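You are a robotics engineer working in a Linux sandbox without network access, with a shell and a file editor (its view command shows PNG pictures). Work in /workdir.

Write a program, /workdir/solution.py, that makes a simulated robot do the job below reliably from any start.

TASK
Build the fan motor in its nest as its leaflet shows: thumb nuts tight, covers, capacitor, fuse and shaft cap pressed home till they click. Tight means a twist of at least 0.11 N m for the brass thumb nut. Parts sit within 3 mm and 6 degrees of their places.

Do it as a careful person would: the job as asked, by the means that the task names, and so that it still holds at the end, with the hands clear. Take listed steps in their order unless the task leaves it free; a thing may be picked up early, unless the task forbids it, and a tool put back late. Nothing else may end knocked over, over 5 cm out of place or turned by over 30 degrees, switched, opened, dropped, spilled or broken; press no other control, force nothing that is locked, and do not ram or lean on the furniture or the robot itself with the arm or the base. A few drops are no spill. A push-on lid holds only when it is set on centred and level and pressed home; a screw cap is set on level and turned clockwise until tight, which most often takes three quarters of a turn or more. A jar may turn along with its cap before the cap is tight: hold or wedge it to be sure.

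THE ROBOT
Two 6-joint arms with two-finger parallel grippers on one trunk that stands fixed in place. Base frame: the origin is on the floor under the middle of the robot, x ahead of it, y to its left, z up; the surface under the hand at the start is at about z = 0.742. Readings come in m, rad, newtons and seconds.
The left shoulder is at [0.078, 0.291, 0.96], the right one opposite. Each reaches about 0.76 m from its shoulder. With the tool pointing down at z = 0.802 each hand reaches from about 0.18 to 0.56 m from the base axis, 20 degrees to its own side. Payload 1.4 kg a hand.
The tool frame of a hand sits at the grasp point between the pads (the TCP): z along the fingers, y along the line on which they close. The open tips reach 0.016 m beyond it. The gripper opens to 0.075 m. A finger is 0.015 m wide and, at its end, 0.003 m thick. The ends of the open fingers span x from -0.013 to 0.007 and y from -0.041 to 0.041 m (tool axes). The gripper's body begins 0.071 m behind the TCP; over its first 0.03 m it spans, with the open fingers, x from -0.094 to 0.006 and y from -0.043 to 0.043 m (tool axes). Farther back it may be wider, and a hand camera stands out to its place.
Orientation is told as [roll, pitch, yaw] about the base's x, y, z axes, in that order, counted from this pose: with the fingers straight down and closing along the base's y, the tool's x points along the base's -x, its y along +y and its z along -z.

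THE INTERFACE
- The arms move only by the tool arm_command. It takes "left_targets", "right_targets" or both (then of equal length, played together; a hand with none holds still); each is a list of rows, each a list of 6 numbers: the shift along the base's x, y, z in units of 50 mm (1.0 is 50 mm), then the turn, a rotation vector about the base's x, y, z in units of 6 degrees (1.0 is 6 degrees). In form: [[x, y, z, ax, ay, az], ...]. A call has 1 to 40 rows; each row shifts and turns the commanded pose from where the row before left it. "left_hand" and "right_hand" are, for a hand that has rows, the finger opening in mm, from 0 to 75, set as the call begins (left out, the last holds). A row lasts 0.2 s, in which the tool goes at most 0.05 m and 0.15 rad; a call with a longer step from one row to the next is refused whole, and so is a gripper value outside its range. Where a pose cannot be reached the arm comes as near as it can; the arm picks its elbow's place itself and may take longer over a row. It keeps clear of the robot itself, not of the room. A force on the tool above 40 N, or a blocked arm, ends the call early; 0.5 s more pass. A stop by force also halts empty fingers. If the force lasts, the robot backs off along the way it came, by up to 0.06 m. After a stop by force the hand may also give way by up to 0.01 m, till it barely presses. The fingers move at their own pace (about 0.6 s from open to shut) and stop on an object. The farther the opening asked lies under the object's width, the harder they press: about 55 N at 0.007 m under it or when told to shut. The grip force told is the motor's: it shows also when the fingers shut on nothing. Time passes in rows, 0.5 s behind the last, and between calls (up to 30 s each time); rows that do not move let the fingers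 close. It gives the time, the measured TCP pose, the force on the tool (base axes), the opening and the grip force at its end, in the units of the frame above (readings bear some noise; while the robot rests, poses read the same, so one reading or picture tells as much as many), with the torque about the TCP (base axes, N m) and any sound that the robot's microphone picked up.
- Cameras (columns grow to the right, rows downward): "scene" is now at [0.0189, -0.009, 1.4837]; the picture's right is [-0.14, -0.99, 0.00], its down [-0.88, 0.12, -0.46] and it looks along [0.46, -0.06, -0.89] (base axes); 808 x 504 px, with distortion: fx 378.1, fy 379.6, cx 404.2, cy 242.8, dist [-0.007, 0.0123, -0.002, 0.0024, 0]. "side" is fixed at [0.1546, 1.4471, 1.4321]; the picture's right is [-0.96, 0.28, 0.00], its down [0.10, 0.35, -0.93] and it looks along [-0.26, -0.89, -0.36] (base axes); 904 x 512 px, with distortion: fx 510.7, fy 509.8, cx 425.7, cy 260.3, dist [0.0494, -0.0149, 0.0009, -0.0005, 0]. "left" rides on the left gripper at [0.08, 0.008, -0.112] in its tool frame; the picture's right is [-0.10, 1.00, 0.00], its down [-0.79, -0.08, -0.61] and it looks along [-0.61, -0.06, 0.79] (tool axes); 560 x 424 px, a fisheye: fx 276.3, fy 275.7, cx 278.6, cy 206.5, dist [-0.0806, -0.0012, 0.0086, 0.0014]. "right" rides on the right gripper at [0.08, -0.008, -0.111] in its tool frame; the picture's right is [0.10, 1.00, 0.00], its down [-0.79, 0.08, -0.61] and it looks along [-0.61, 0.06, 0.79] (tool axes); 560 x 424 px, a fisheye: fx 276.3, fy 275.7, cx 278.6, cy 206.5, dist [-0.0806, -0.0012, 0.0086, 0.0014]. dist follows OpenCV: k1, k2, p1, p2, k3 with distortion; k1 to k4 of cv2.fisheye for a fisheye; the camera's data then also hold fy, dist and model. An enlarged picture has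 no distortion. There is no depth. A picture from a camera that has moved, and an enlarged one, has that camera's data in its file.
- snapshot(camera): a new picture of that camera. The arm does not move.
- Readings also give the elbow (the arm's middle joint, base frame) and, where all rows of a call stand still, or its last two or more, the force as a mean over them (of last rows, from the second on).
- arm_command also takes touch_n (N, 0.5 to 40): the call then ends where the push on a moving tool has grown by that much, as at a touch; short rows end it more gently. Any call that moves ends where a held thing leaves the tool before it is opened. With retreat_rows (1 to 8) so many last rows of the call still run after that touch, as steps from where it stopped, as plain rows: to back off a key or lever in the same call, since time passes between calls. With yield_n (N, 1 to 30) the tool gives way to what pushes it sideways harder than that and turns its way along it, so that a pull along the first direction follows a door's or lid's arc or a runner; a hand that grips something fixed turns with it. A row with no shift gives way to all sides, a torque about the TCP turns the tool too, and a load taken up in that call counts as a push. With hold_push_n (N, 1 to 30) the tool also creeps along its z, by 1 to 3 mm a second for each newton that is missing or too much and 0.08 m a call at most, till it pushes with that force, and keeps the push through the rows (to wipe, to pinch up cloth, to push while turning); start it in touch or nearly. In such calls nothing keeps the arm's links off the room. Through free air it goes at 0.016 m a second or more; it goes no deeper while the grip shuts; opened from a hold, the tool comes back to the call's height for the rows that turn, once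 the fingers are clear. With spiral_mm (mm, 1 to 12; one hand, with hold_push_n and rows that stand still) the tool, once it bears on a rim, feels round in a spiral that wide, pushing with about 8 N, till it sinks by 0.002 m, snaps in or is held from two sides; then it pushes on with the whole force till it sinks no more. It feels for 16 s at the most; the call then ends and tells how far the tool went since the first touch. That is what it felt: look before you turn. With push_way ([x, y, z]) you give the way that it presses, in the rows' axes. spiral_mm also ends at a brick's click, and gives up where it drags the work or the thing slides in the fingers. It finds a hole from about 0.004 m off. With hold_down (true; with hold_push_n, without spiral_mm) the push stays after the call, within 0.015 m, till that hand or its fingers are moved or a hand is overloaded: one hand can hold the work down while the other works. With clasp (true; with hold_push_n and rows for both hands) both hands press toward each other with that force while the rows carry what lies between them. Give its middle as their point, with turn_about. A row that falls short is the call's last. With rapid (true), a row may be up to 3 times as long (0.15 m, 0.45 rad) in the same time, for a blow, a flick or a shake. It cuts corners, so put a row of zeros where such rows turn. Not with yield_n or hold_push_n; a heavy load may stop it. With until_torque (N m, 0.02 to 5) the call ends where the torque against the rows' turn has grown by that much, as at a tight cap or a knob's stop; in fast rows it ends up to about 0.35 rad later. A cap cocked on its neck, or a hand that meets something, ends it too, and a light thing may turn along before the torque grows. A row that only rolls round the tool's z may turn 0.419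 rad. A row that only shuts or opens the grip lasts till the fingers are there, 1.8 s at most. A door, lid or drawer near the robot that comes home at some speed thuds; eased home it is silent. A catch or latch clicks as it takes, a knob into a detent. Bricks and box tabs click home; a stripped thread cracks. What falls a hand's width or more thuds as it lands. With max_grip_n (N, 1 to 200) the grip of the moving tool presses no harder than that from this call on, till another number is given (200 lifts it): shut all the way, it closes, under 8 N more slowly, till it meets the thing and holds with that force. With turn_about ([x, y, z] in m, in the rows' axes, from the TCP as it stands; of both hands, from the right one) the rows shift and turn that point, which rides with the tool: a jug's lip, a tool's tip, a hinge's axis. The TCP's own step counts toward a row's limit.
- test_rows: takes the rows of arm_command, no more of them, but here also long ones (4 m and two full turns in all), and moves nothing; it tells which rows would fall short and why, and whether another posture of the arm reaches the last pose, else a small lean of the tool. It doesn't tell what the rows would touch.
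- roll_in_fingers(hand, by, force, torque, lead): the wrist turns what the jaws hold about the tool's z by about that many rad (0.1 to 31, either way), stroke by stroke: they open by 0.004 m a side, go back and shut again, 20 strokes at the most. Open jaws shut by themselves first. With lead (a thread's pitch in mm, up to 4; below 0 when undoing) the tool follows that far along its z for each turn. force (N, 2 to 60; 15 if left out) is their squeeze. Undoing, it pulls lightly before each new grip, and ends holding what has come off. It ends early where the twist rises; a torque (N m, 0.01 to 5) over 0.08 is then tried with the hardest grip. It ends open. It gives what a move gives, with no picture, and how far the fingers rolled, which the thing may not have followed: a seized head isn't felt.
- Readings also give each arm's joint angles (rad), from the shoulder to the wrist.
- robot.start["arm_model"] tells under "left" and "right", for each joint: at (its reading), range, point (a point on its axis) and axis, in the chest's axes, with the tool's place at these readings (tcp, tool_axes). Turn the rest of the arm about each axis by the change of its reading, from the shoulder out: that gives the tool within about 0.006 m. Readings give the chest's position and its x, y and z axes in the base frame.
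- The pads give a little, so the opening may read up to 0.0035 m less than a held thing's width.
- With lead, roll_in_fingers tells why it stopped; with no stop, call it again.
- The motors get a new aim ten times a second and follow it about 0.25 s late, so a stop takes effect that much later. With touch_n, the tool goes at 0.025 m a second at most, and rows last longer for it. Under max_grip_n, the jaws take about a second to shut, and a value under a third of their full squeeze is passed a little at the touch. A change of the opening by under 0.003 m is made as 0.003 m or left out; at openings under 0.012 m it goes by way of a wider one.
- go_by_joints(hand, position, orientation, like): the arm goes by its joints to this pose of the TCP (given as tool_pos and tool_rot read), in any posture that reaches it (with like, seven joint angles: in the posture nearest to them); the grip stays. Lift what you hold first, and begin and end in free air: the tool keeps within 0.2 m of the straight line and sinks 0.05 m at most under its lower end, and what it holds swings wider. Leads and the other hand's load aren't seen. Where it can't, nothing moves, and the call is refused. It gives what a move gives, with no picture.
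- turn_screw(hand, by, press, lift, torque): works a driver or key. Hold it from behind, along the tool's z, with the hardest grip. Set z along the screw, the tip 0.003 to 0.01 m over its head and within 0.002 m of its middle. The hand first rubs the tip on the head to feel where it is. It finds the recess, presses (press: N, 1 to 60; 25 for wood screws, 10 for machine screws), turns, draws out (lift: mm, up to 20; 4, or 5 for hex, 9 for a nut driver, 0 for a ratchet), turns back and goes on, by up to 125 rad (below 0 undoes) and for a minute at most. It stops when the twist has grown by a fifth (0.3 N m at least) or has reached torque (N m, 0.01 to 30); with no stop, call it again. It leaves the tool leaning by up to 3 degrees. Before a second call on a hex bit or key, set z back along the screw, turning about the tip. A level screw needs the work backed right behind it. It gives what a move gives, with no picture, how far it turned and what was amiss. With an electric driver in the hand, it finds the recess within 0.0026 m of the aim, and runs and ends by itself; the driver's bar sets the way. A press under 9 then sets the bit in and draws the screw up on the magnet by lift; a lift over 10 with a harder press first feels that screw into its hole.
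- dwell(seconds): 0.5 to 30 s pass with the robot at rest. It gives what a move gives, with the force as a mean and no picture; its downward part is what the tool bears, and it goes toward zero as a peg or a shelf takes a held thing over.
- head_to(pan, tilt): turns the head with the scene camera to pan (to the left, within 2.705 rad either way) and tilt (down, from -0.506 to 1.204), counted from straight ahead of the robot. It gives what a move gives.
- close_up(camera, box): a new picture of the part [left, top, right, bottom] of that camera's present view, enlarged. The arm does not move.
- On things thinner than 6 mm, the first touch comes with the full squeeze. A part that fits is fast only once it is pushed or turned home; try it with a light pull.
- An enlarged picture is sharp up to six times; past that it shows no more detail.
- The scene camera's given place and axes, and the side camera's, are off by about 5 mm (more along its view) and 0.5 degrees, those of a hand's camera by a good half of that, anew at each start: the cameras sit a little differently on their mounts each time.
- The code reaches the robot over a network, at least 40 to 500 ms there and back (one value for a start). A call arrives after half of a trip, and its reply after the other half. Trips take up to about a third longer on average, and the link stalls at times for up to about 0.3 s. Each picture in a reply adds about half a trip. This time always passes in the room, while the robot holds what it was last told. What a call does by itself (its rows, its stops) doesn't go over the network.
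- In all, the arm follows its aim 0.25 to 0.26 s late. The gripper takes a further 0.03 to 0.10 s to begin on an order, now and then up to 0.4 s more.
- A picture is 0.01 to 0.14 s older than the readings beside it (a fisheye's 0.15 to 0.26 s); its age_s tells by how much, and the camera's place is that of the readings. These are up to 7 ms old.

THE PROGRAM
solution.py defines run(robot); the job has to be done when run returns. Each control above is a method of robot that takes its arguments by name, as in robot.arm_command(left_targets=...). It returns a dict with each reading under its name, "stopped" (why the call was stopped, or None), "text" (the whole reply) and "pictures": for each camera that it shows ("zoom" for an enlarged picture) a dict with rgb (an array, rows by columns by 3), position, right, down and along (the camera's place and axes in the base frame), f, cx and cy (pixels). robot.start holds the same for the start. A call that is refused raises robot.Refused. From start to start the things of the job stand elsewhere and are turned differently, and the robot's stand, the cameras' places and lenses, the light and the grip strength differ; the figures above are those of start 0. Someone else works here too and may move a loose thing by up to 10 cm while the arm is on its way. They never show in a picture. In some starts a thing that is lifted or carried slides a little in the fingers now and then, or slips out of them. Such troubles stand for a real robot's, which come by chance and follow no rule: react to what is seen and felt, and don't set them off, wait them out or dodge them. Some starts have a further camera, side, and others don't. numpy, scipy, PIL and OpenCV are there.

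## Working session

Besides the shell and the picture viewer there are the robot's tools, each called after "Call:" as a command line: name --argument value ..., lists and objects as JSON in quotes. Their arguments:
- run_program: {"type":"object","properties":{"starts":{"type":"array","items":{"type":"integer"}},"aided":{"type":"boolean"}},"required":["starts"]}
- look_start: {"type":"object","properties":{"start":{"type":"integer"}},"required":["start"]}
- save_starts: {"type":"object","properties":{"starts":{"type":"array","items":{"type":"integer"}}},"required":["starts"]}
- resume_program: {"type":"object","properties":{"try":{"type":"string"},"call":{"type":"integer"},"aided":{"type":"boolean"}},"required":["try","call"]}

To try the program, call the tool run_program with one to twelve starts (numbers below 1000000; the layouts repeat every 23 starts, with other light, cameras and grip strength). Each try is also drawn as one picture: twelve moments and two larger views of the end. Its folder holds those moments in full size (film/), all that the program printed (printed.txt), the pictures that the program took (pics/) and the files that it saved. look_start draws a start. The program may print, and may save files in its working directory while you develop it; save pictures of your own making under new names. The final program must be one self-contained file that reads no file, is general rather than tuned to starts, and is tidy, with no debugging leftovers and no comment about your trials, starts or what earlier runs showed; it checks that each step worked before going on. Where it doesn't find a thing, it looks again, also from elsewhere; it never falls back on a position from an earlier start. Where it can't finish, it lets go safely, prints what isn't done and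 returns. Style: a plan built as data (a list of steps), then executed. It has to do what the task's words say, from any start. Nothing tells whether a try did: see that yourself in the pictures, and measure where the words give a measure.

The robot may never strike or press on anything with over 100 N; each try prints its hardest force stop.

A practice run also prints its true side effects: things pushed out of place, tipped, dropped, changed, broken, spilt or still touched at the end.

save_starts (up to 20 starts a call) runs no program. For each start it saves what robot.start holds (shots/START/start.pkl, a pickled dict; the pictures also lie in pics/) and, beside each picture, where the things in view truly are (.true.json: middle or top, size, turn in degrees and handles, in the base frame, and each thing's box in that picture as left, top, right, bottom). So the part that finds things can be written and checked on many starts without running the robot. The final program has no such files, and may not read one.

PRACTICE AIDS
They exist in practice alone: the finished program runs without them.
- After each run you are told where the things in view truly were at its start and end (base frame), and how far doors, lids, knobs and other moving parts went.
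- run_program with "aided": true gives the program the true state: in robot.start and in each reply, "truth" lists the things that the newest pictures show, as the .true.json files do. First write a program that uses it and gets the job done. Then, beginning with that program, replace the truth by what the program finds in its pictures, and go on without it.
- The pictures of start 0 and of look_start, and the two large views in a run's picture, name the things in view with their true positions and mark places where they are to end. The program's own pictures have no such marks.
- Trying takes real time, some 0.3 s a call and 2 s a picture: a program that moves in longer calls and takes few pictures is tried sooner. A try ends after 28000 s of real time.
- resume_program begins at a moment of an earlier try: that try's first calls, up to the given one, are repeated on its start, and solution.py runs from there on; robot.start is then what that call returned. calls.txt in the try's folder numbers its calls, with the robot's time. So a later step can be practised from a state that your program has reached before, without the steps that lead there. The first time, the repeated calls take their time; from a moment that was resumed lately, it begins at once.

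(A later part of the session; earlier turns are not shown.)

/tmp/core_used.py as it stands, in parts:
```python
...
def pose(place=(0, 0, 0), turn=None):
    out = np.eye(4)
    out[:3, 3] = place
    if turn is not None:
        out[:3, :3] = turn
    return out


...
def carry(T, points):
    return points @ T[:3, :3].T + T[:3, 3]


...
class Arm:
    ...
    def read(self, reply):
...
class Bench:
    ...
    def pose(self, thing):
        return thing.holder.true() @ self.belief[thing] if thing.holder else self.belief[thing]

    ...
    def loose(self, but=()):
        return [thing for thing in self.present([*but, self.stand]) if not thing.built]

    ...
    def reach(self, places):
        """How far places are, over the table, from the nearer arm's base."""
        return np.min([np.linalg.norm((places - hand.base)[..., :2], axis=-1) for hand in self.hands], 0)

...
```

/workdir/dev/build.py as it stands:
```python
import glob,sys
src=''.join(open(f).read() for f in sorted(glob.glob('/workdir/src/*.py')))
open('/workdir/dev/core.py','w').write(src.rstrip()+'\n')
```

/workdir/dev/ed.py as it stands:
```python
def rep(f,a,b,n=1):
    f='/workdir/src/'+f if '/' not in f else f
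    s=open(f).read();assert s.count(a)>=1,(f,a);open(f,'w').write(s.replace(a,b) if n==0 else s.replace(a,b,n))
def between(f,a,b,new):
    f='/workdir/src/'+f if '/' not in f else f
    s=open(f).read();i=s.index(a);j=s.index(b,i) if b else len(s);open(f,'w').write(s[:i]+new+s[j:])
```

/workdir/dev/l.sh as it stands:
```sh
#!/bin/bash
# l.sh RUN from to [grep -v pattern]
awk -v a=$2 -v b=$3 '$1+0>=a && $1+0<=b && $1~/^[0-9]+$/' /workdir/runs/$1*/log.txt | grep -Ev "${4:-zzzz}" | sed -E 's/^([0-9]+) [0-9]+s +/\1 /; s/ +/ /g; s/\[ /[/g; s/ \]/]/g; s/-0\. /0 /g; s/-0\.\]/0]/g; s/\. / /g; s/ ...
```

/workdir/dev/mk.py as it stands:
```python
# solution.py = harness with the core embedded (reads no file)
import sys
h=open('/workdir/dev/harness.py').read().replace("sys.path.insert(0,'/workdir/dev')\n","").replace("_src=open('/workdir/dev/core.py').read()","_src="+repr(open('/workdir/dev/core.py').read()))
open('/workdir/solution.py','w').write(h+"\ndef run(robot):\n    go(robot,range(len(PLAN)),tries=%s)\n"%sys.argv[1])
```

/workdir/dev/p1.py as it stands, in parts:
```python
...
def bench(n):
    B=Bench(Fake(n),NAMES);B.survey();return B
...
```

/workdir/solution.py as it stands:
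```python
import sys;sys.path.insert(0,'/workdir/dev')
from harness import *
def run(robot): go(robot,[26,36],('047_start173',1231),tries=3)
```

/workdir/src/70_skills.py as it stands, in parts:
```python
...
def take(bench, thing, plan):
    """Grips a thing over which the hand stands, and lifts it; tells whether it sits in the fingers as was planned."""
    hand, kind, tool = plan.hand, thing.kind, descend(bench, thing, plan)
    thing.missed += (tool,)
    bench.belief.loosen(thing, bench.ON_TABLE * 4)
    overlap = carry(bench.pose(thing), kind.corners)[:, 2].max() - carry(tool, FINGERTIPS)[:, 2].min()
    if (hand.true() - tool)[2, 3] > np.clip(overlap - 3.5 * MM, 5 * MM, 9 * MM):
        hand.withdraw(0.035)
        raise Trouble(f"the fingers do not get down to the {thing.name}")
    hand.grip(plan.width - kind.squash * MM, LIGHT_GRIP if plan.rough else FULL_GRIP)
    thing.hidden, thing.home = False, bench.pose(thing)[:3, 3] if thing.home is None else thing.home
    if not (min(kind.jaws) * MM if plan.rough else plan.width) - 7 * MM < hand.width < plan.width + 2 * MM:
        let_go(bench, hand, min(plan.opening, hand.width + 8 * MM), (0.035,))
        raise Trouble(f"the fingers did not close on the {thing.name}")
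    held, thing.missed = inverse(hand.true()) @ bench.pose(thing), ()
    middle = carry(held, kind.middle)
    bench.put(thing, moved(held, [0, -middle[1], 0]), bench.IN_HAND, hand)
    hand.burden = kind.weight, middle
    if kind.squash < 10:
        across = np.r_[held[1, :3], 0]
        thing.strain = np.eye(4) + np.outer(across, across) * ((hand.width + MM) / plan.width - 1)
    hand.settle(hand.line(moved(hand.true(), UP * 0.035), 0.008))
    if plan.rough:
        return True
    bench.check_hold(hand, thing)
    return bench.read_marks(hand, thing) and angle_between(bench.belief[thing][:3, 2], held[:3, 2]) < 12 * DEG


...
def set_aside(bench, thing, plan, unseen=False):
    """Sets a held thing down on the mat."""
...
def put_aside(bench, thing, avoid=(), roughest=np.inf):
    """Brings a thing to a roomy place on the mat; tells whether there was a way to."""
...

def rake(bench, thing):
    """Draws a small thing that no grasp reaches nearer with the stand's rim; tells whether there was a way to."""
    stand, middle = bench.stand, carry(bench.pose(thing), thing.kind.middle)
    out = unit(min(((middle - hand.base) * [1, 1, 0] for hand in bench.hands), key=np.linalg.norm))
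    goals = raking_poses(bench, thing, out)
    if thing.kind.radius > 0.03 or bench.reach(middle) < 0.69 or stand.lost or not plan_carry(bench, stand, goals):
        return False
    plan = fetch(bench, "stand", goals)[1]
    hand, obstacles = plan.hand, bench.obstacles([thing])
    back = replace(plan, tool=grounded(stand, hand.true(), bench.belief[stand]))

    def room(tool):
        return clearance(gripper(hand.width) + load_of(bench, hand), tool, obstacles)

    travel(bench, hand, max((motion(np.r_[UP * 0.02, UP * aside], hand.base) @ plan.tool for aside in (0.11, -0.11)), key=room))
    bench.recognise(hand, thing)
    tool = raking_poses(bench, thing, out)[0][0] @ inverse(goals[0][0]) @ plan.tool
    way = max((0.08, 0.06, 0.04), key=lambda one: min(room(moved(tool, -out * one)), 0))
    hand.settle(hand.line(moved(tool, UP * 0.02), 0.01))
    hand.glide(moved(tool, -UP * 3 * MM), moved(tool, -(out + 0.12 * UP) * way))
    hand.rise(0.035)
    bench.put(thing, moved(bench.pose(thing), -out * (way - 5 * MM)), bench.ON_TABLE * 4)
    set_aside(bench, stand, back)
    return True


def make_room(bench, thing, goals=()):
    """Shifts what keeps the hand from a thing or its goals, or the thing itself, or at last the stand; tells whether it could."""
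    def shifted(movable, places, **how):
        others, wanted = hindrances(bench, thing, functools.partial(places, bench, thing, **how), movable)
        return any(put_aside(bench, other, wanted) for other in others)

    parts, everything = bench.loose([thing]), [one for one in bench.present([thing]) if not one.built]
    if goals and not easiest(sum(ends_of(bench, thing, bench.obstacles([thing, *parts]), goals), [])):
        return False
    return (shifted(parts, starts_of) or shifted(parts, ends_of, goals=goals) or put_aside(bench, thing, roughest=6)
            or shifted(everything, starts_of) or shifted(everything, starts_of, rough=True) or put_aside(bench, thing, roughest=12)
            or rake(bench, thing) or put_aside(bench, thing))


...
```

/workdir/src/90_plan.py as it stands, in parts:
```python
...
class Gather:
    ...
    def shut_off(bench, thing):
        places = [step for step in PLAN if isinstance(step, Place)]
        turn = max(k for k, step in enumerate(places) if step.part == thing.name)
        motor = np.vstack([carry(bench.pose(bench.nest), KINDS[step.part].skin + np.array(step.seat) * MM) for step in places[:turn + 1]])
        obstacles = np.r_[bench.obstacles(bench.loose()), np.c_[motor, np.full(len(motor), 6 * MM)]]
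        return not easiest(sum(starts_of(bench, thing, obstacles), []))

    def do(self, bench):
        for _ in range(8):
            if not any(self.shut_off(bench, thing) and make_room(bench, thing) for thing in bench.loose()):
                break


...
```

```bash
cd /workdir/dev && python - <<'E'
from ed import *
rep('70_skills.py','''def rake(bench, thing):
    """Draws a small thing that no grasp reaches nearer with the stand's rim; tells whether there was a way to."""''','''def too_far(bench, thing):
    """Whether a small thing is better drawn nearer than gripped where it is; each grasp that has missed it counts."""
    limit = 0.73 + 0.02 * thing.kind.lies - 0.015 * min(len(thing.missed), 3)
    return thing.kind.radius < 0.03 and bench.reach(carry(bench.pose(thing), thing.kind.middle)) > limit


def rake(bench, thing):
    """Draws a thing nearer with the stand's rim; tells whether there was a way to."""''')
rep('70_skills.py','''    if thing.kind.radius > 0.03 or bench.reach(middle) < 0.69 or stand.lost or not plan_carry''','''    if stand.lost or not plan_carry''')
rep('70_skills.py','''bench.ON_TABLE * 4)
    set_aside(bench, stand, back)''','''bench.ON_TABLE * 4)
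    thing.missed = ()
    set_aside(bench, stand, back)''')
rep('70_skills.py','''            or shifted(everything, starts_of) or shifted(everything, starts_of, rough=True) or put_aside(bench, thing, roughest=12)
            or rake(bench, thing) or put_aside(bench, thing))''','''            or too_far(bench, thing) and rake(bench, thing)
            or shifted(everything, starts_of) or shifted(everything, starts_of, rough=True) or put_aside(bench, thing))''')
rep('90_plan.py','''            if not any(self.shut_off(bench, thing) and make_room(bench, thing) for thing in bench.loose()):''','''            if not any(self.shut_off(bench, thing) and (rake if too_far(bench, thing) else make_room)(bench, thing) for thing in bench.loose()):''')
E
cd /workdir; python dev/build.py
```

```text
(no output)
```

Call:
resume_program --try "047_start173" --call 1231

```text
start 173: the program ran to its end; ended at 3297 s after 194 calls; force stops 0; side effects: mo block tipped; mo block was pushed out of place; picture: runs/060_start173/film.png
truly, at the start (base frame, m): stator middle [0.446, 0.083, 0.763], turned 127.0 degrees; rotor middle [0.76, -0.158, 0.809], turned 172.0 degrees; front motor shield middle [0.636, -0.243, 0.756], turned -61.0 degrees; bronze bush middle [0.259, -0.015, 0.752], turned 141.0 degrees; felt ring middle [0.411, -0.194, 0.75], turned 9.0 degrees; red spacer middle [0.52, -0.308, 0.748], turned 19.0 degrees; bronze bush middle [0.59, 0.044, 0.752], turned -90.0 degrees; felt ring middle [0.38, 0.02, 0.75], turned 107.0 degrees; red spacer middle [0.48, -0.229, 0.748], turned -151.0 degrees; brass thumb nut middle [0.551, 0.076, 0.749], turned 86.0 degrees; brass thumb nut middle [0.787, -0.155, 0.749], turned -166.0 degrees;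 brass thumb nut middle [0.632, -0.007, 0.749], turned -35.0 degrees; brass thumb nut middle [0.528, -0.186, 0.749], turned -69.0 degrees; black bearing cover middle [0.473, -0.144, 0.754], turned -1.0 degrees; blue bearing cover middle [0.614, -0.357, 0.754], turned 28.0 degrees; black capacitor middle [0.383, -0.122, 0.751], turned 19.0 degrees
truly, at the end (base frame, m): stator middle [0.546, -0.067, 0.801], turned 135.0 degrees; rotor middle [0.546, -0.067, 0.824], turned -157.0 degrees; front motor shield middle [0.546, -0.067, 0.824], turned -45.0 degrees; bronze bush middle [0.259, -0.015, 0.752], turned 141.0 degrees; felt ring middle [0.38, 0.02, 0.75], turned 107.0 degrees; brass thumb nut middle [0.502, -0.066, 0.84], turned 71.0 degrees; brass thumb nut middle [0.546, -0.111, 0.84], turned -155.0 degrees; brass thumb nut middle [0.591, -0.066, 0.836], turned -23.0 degrees; brass thumb nut middle [0.546, -0.022, 0.836], turned -116.0 degrees; black bearing cover middle [0.546, -0.066, 0.768], turned -28.0 degrees; blue bearing cover middle [0.614, -0.357, 0.754], turned 28.0 degrees; black capacitor middle [0.593, -0.113, 0.77], turned -44.0 degrees; white thermal fuse middle [0.5, -0.02, 0.767], turned 135.0 degrees; yellow shaft cap middle [0.459, -0.257, 0.75], turned -46.0 degrees; door middle [0.404, 0.829, 0.999], turned to 0.0 degrees (shut 0.0, open 100.0)
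truly, parts that move: door turns from 0 (shut) to 100 (open) degrees: 0 at the start, 0 to 0 on the way, 0 at the end
GAVE UP at 36 put the stand back call 1425
done 1425 calls
```

```bash
cd /workdir; bash dev/l.sh 060_start173 1241 1425 'home_in|PLAN nut None|Fitting|seek|align' | cut -c1-170 | head -120
```

```text
1241 PLAN stand right pitch 52>52 final False cost 13.0 open 66 goal at [-112.4 -137.8 0] tilt [0 0] yaw 80.8
1241 PLAN stand right pitch 52>52 final False cost 13.0 open 66 goal at [-112.4 -137.8 0] tilt [0 0] yaw 80.8
1243 r travel.settle 24 tcp [665.8 -130.4 850.3] F [0.2 -0.2 -0.2] w66.7 g0 
1244 see stand ok sup 0.81 n327 d [3.1 0.5 -0.5] [0.3 -0.4 0] at [151.7 79.5 -0.1] tilt [0 -0.4] yaw 80.8
1245 r approach.settle 16 tcp [670.8 -129.1 858.8] F [1.2 -0.7 0.6] w66.7 g0 
1246 see stand ok sup 0.79 n327 d [0.3 0 -0.1] [0.1 -0.1 0] at [151.8 79.5 -0.1] tilt [-0.1 -0.4] yaw 80.8
1247 r approach.settle 16 tcp [666.8 -132 848.3] F [0.8 -0.7 -0.1] w66.7 g0 
1248 see stand ok sup 0.80 n330 d [-0.3 2 0.1] [0 0 0.1] at [151.4 79.8 -0.1] tilt [-0.1 -0.4] yaw 80.8
1249 r approach.settle 16 tcp [668.3 -129 851.3] F [1.4 0.8 -0.2] w66.7 g0 
1250 r descend.glide 17 tcp [702 -117.3 807] F [2.5 -0.2 -0.3] w66.7 g0 
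1251 see stand ok sup 0.71 n497 d [1.2 2.1 3.1] [-0.1 0 0] at [151.4 80.8 -0.1] tilt [-0.1 -0.4] yaw 80.7
1252 r descend.glide 4 tcp [703.6 -116.6 803.8] F [0.5 0.7 0.7] w66.7 g0 
1256 r descend.glide 5 tcp [706.8 -116.4 790.6] F [-3.1 -0.4 0.8] w66.7 g0 
1260 r take.grip 2 tcp [703 -117.7 784.1] F [1.3 0.7 -0.1] w50.8 g59 
1261 r take.settle 20 at [153.3 80.3 32.3] tilt [0 -0.3] yaw 80.5 F [1.3 1 -0.7] w50.8 g59 
1262 see stand ok sup 0.66 n436 d [-0.3 -0.2 2.2] [0 0.1 0] at [153.2 79.9 34.5] tilt [0 -0.2] yaw 80.5
1264 r travel.settle 36 at [-112.5 -136.6 24.8] tilt [-0.4 -0.6] yaw 81.5 F [-0.5 0.1 -0.2] w50.8 g59 
1265 see stand ok sup 0.67 n437 d [0 0 0] [0.1 0 0] at [-112.5 -136.5 24.9] tilt [-0.3 -0.7] yaw 81.5
1266 r set_aside.rub 24 at [-112 -137.7 -1.4] tilt [0 -0.1] yaw 80.9 F [0.3 -0.8 -0.6] w50.8 g58 
1267 r set_aside.let_go 2 tcp [362.7 -83.7 780.7] F [0 -0.9 -1.4] w50.8 g59 
1268 r let_go.grip 2 tcp [362.5 -83.8 780.6] F [0.3 0.4 -1.3] w65.7 g0 
1269 r withdraw.glide 10 tcp [364.7 -81.6 818.3] F [0.4 0.4 -1.1] w65.7 g0 
1269 PLAN stand right pitch -20>64 final True cost 7.9 open 66 goal at [245.9 126.7 38.1] tilt [-31.3 -47.6] yaw 145.1
1271 r travel.settle 35 tcp [382.7 -88.5 828.5] F [0.5 0.3 1.1] w65.7 g0 
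1272 see stand ok sup 0.82 n379 d [-2.6 0.8 -1.4] [-0.1 0.2 0] at [-113.4 -137.7 0] tilt [0 0] yaw 80.8
1273 r approach.settle 16 tcp [380.3 -89.1 825.6] F [0.6 0.5 1.7] w65.7 g0 
1274 see stand ok sup 0.84 n410 d [0.4 -0.8 -0.3] [0 0.1 -0.1] at [-113 -137.7 0] tilt [0 0] yaw 80.8
1275 r descend.glide 9 tcp [372 -81.1 807.7] F [0.5 0.4 0.6] w65.7 g0 
1276 r descend.glide 5 tcp [370.5 -81.3 795.5] F [-0.4 0.3 0.2] w65.7 g0 
1280 r take.grip 2 tcp [370.8 -80.8 795.5] F [1.3 0.8 -1] w50.5 g59 
1281 r take.settle 20 at [-112.6 -137 37.9] tilt [-0.1 -0.1] yaw 80.6 F [-0.2 -0.1 -0.3] w50.5 g59 
1282 see stand ok sup 0.77 n494 d [-1.3 0.6 0.2] [-0.1 0 0] at [-113.9 -137.4 38.1] tilt [-0.2 -0.1] yaw 80.6
1282 PLAN stand right pitch -20>64 final True cost 3.3 open 58 goal at [245.9 126.7 38.1] tilt [-31.3 -47.6] yaw 145.1
1285 r travel.settle 41 at [311.9 75.3 53.1] tilt [-36.2 -44] yaw 138.9 F [-1.4 0.4 -0.4] w50.2 g58 
1286 see nut ok sup 0.72 n102 d [3.5 2.4 10.2] [0.1 -0.8 0.1] at [231.5 106.8 -1] tilt [0.2 0.3] yaw 45.2
1287 r rake.settle 24 at [246.2 129.5 59.5] tilt [-31.4 -47.6] yaw 145.0 F [-0.5 -0.5 -0.1] w50.2 g57 
1288 r rake.glide 29 at [203 63.6 37.9] tilt [-31.2 -47.8] yaw 145.6 F [1.8 0 -0.9] w50.2 g58 
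1289 r rise.glide 10 at [201.7 62.5 73.8] tilt [-31.2 -47.8] yaw 145.6 F [1.9 -0.3 -1.2] w50.2 g58 
1291 STOPPED stopped in row 19 (right hand): the held thing left the tool; the commanded pose is now the measured one
1291 TEXT heard: thud
1292 r travel.settle 43 at [-94.2 -201.9 145.9] tilt [-6.6 -10.6] yaw 87.8 F [0.1 0.2 0.4] w0.0 g40 
1292 PRINT Trouble: stopped in row 19 (right hand): the held thing left the tool; the commanded pose is now the measured one
1293 r clear_hands.park 18 tcp [97.1 -515.5 992.6] F [1 -0.2 -0.7] w0.0 g40 
1297 SURVEY lost ['stand']
1297 PLAN nut right pitch 48>48 final True cost 4.8 open 32 goal at [31.5 -31.5 92.3] tilt [0 0] yaw -0.0
1300 r travel.settle 42 tcp [676.5 -175.8 821.4] F [0.4 0.5 -0.5] w31.9 g0 
1301 see nut ok sup 0.85 n138 d [4.2 -1.7 0.9] [0 -0.3 0] at [193.5 45.2 -1] tilt [0.1 0.2] yaw 45.2
1302 r approach.settle 16 tcp [682.7 -177.4 828.8] F [-0.9 -0.6 -0.7] w31.9 g0 
1303 see nut ok sup 0.85 n137 d [-0.4 2.7 -0.1] [0.1 0 0.1] at [192.7 45.9 -1] tilt [0.1 0.2] yaw 45.1
1304 r approach.settle 16 tcp [681.3 -176.2 825.1] F [0.8 0.5 -1.1] w31.9 g0 
1305 see nut ok sup 0.87 n136 d [0.1 -0.8 0] [0 0 0] at [192.9 45.7 -1] tilt [0.1 0.2] yaw 45.2
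1306 r descend.glide 15 tcp [706.9 -169.2 784.5] F [-0.1 -0.7 0.6] w31.9 g0 
1307 see nut ok sup 0.79 n216 d [-1.6 2.1 4.7] [0 -0.3 -0.1] at [191.2 45 -1] tilt [0.2 0.3] yaw 45.0
1308 r descend.glide 4 tcp [702.1 -170 770] F [-3 -0.1 0.6] w31.9 g0 
1312 see nut ok sup 0.79 n217 d [-0.2 0.1 2.5] [0 -0.1 0.1] at [191 44.8 -1] tilt [0.2 0.3] yaw 45.0
1313 r descend.glide 5 tcp [702.2 -169.5 758.1] F [-2.4 -0.7 1.3] w31.9 g0 
1315 r take.grip 2 tcp [706.4 -167.9 761.8] F [-0.6 -1.4 -0.2] w16.7 g59 
1316 r take.settle 20 at [189.7 46.9 33.6] tilt [0.4 0.5] yaw 45.1 F [-0.2 0.2 0.5] w16.7 g59 
1317 see nut ok sup 0.84 n193 d [0.9 0.4 0.6] [-0.1 -0.1 0] at [190 47.4 34.3] tilt [0.3 0.5] yaw 45.1
1317 PLAN nut right pitch 48>48 final True cost 1.1 open 24 goal at [31.5 -31.5 92.3] tilt [0 0] yaw 45.0
1319 r travel.settle 26 at [32.3 -33.8 116.5] tilt [-0.2 -0.3] yaw 44.9 F [-1.1 0.1 0.6] w16.7 g59 
1320 see nest ok sup 0.72 n434 d [-1.5 -0.9 -3.9] [0 0.3 -0.2] 
1321 see nut ok sup 0.79 n133 d [-0.2 -0.1 0] [0 -0.1 0] at [32.5 -32.4 120.4] tilt [-0.5 -0.6] yaw 45.1
1321 see nest ok sup 0.85 n336 d [-0.4 -0.3 0.5] [0.2 -0.3 0] 
1322 r line_up.settle 17 at [32 -30.5 104.8] tilt [0.1 0.3] yaw 44.9 F [0.3 -0.4 -0.4] w16.7 g58 
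1323 see nest ok sup 0.72 n434 d [0.1 0.8 -0.2] [0.1 0 -0.1] 
1324 see nut ok sup 0.78 n169 d [-0.7 -0.2 0.2] [0 0.1 0] at [32.2 -31.3 105.1] tilt [0.1 0.5] yaw 44.9
1324 see nest ok sup 0.87 n287 d [-0.1 0.1 0.3] [0.1 -0.1 0] 
1326 r enter.glide 4 at [31.1 -30.7 95.7] tilt [0.1 -0.3] yaw 44.9 F [0.2 0.5 0.3] w16.7 g59 
1327 r lower.rub 17 at [31.9 -30.7 91.2] tilt [0 -0.4] yaw 45.2 F [0.9 -0.1 0.3] w16.7 g59 
1328 r release.let_go 2 tcp [541.1 -109.4 853.8] F [-0.9 -0.8 -1.8] w16.7 g59 
1329 r let_go.grip 2 tcp [541 -109.4 853.5] F [0 0.1 0.2] w31.6 g0 
1330 r withdraw.glide 8 tcp [541.5 -108.4 879.3] F [-0.3 -0.5 -0.7] w31.6 g0 
1331 r inspect.settle 16 tcp [541.2 -108.6 880.4] F [0.1 -0.5 0] w31.6 g0 
1332 see nest ok sup 0.72 n421 d [0.4 -0.5 -0.9] [0 0 -0.1] 
1333 see nut ok sup 0.82 n202 d [0.9 0.2 -0.6] [-0.2 0.4 0] at [31.7 -31.3 91.9] tilt [0.1 0.3] yaw 45.0
1333 ==== STEP 36 put the stand back
1334 r travel.park 25 tcp [96.9 -518.8 993.8] F [0.4 -0.1 -1.2] w31.6 g0 
1336 l travel.settle 36 tcp [514.9 207.5 835.2] F [0.2 -0.2 0.4] w31.3 g0 
1338 l travel.park 21 tcp [113.9 509.8 1010.6] F [0.2 0.7 0.5] w31.3 g0 
1340 r travel.settle 37 tcp [466.5 -130.3 866.6] F [-0.5 -0.1 -0.9] w31.6 g0 
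1342 r travel.park 22 tcp [98.1 -521 995.8] F [1.3 -1.3 0.3] w31.6 g0 
1345 l travel.settle 44 tcp [598 71.7 828.9] F [2.1 -1 0.4] w31.3 g0 
1348 l travel.settle 29 tcp [551 269.3 786.7] F [-0.6 0.6 -0.1] w31.3 g0 
1350 l travel.park 21 tcp [116 508.5 1007.9] F [0.7 0.3 -0.2] w31.3 g0 
1352 r travel.settle 36 tcp [580.9 -375.2 828.3] F [1.2 1.2 0.4] w31.6 g0 
1355 r travel.settle 31 tcp [394.1 -63.1 857.6] F [-0.8 -0.3 0.2] w31.6 g0 
1358 r travel.settle 24 tcp [529.5 -160.2 896.9] F [-2.4 -0.6 0] w31.6 g0 
1361 r travel.settle 24 tcp [379 -259.8 866.7] F [0.6 -0.1 0] w31.6 g0 
1364 r travel.settle 24 tcp [501.1 -377 847.8] F [1.1 -0.2 -0.5] w31.6 g0 
1366 r travel.park 18 tcp [97.5 -518.7 997.7] F [0.5 -2 0.4] w31.6 g0 
1368 l travel.settle 37 tcp [487.9 166.5 864.1] F [-2 0.1 -0.8] w31.3 g0 
1370 l travel.park 23 tcp [114.8 504.9 1008.7] F [0.5 -2.4 -0.8] w31.3 g0 
1372 r travel.settle 40 tcp [240.5 -70.3 875.6] F [-0.3 0.2 -0.2] w31.6 g0 
1374 r travel.park 25 tcp [95.7 -519.3 996.8] F [1.1 -1.3 1.1] w31.6 g0 
1376 l travel.settle 35 tcp [511 280.2 805.2] F [0.1 -1 0.1] w31.3 g0 
1378 l travel.park 20 tcp [116.7 510.4 1010.3] F [0 -0.3 -0.3] w31.3 g0 
1381 r travel.settle 41 tcp [665.6 -263.8 786.9] F [4.1 -0.1 0.5] w31.6 g0 
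1384 r travel.settle 22 tcp [640.5 -171.5 810.2] F [1 0.2 -0.1] w31.6 g0 
1386 r travel.park 26 tcp [96.7 -521.1 999.4] F [0.8 0.1 0.4] w31.6 g0 
1389 l travel.settle 42 tcp [572.3 87.6 817.3] F [0.8 0.2 0.4] w31.3 g0 
1392 l travel.settle 24 tcp [588.3 100.2 852.6] F [1.3 -0.4 0] w31.3 g0 
1395 l travel.settle 25 tcp [517.5 207.2 836.9] F [1.7 -0.6 -0.3] w31.3 g0 
1397 l travel.park 21 tcp [116.1 510.9 1009.3] F [0.5 0 -0.2] w31.3 g0 
1399 r travel.settle 37 tcp [466.3 -130.1 867.2] F [-1 -0.8 0.6] w31.6 g0 
1401 r travel.park 22 tcp [97.2 -519.3 997.8] F [-0.2 -0.7 0.5] w31.6 g0 
1404 l travel.settle 44 tcp [597 72.1 829.4] F [-0.7 0.5 0.1] w31.3 g0 
1407 l travel.settle 29 tcp [554.3 270.4 787.8] F [0.3 0.2 -0.6] w31.3 g0 
1409 l travel.park 22 tcp [114.5 504.7 1008.5] F [1 0.9 0.4] w31.3 g0 
1411 r travel.settle 36 tcp [581.6 -374.3 825.6] F [2 -0.6 -0.3] w31.6 g0 
1412 PLAN stand None
1412 PRINT Trouble: no grasp brings the stand to its place
1413 r clear_hands.park 20 tcp [96.7 -518.8 995.7] F [0.1 -1.4 0.9] w31.6 g0 
1417 SURVEY lost []
1417 PLAN stand None
1417 PRINT Trouble: no grasp brings the stand to its place
1421 SURVEY lost []
1421 PLAN stand None
1421 PRINT Trouble: no grasp brings the stand to its place
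1425 SURVEY lost []
```

```bash
cd /workdir; grep -n "left the tool\|thud" runs/047_start173/log.txt | cut -c1-150; echo; for r in runs/056_* runs/047_*; do echo $r $(grep -c "thud" $r/log.txt) $(grep -c "PLAN stand [lr]" $r/log.txt); done; ls runs/060_start173/film runs/060_start173 | head -60
```

```text
216:206 483s STOPPED stopped in row 16 (left hand): the held thing left the tool; the commanded pose is now the measured one
279:263 594s STOPPED stopped in row 2 (right hand): the held thing left the tool; the commanded pose is now the measured one

runs/056_start185 0 0
runs/056_start187 0 0
runs/056_start188 1 0
runs/056_start190 0 0
runs/056_start192 0 0
runs/056_start193 0 0
runs/056_start195 0 0
runs/056_start199 0 0
runs/056_start200 0 3
runs/056_start202 0 0
runs/056_start203 0 0
runs/056_start205 1 0
runs/047_start161 1 0
runs/047_start163 0 0
runs/047_start166 1 0
runs/047_start168 0 0
runs/047_start171 0 0
runs/047_start173 0 1
runs/047_start174 0 0
runs/047_start175 0 3
runs/047_start180 0 0
runs/047_start181 0 0
runs/047_start182 0 0
runs/047_start183 0 0
runs/060_start173:
anchor.txt
calls.txt
core_used.py
film
film.png
log.txt
look_1244.jpg
look_1246.jpg
look_1248.jpg
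look_1251.jpg
look_1262.jpg
look_1265.jpg
look_1272.jpg
look_1274.jpg
look_1282.jpg
look_1286.jpg
look_1301.jpg
look_1303.jpg
look_1305.jpg
look_1307.jpg
look_1312.jpg
look_1317.jpg
look_1320.jpg
look_1321.jpg
look_1323.jpg
look_1324.jpg
look_1332.jpg
look_1333.jpg
mem.txt
nudge.txt
over_1297.png
over_1417.png
over_1421.png
over_1425.png
pics
printed.txt
raw_1244.png
raw_1246.png
raw_1248.png
raw_1251.png
raw_1262.png
raw_1265.png
raw_1272.png
raw_1274.png
raw_1282.png
raw_1286.png
raw_1301.png
raw_1303.png
raw_1305.png
raw_1307.png
raw_1312.png
raw_1317.png
raw_1320.png
raw_1321.png
raw_1323.png
raw_1324.png
raw_1332.png
raw_1333.png
solution.py
```

View /workdir/runs/060_start173/film.png

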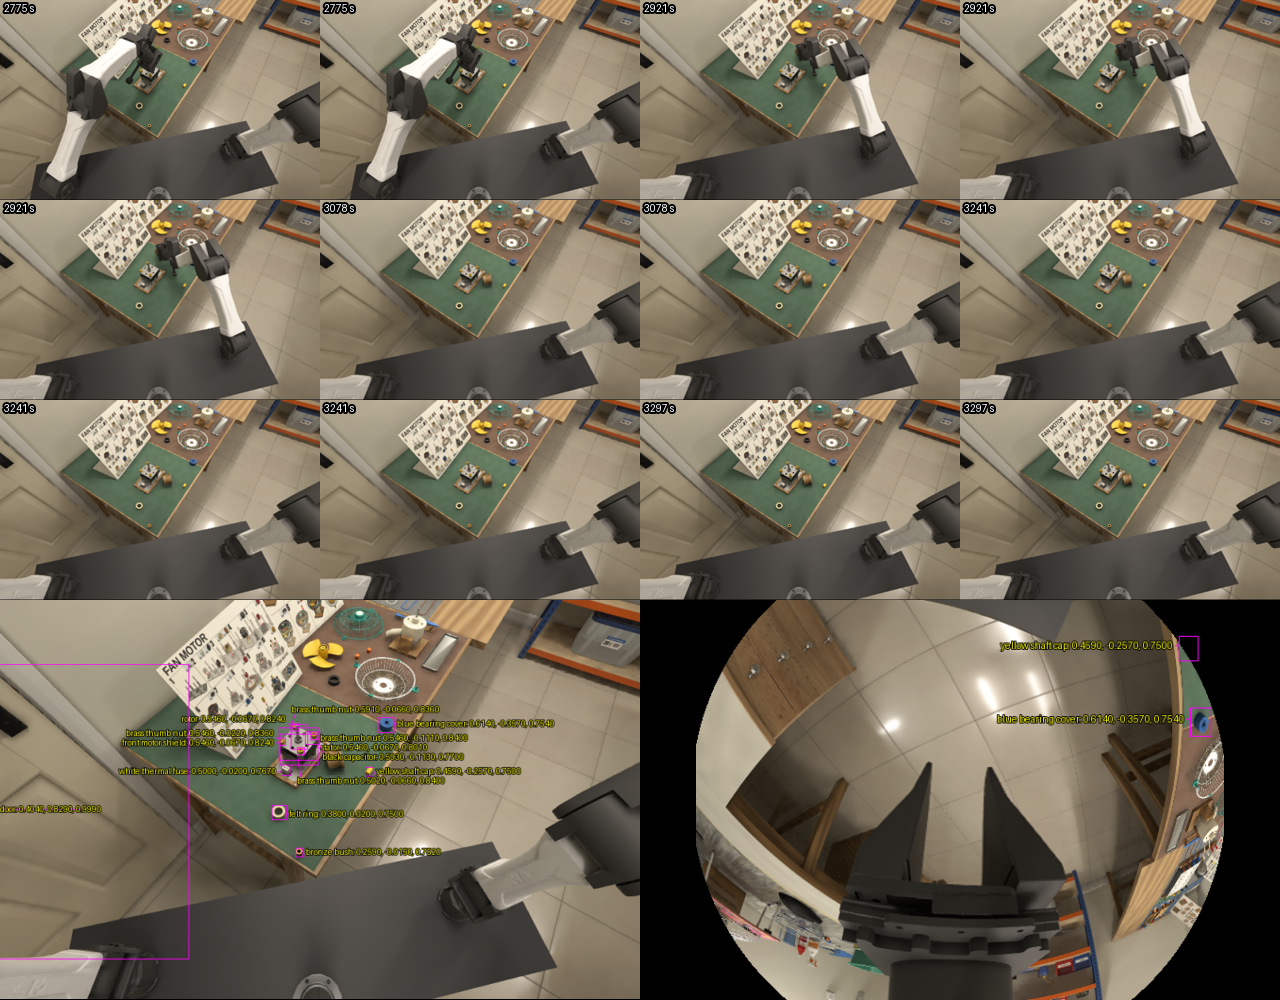

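```bash
cd /workdir
python dev/build.py; python dev/mk.py 7; tail -5 solution.py; python -c "import ast;ast.parse(open('solution.py').read())"
```

```text
    except Exception as e:
        log(traceback.format_exc());print('FAIL at call',G.n,repr(e)[:200])

def run(robot):
    go(robot,range(len(PLAN)),tries=7)
```

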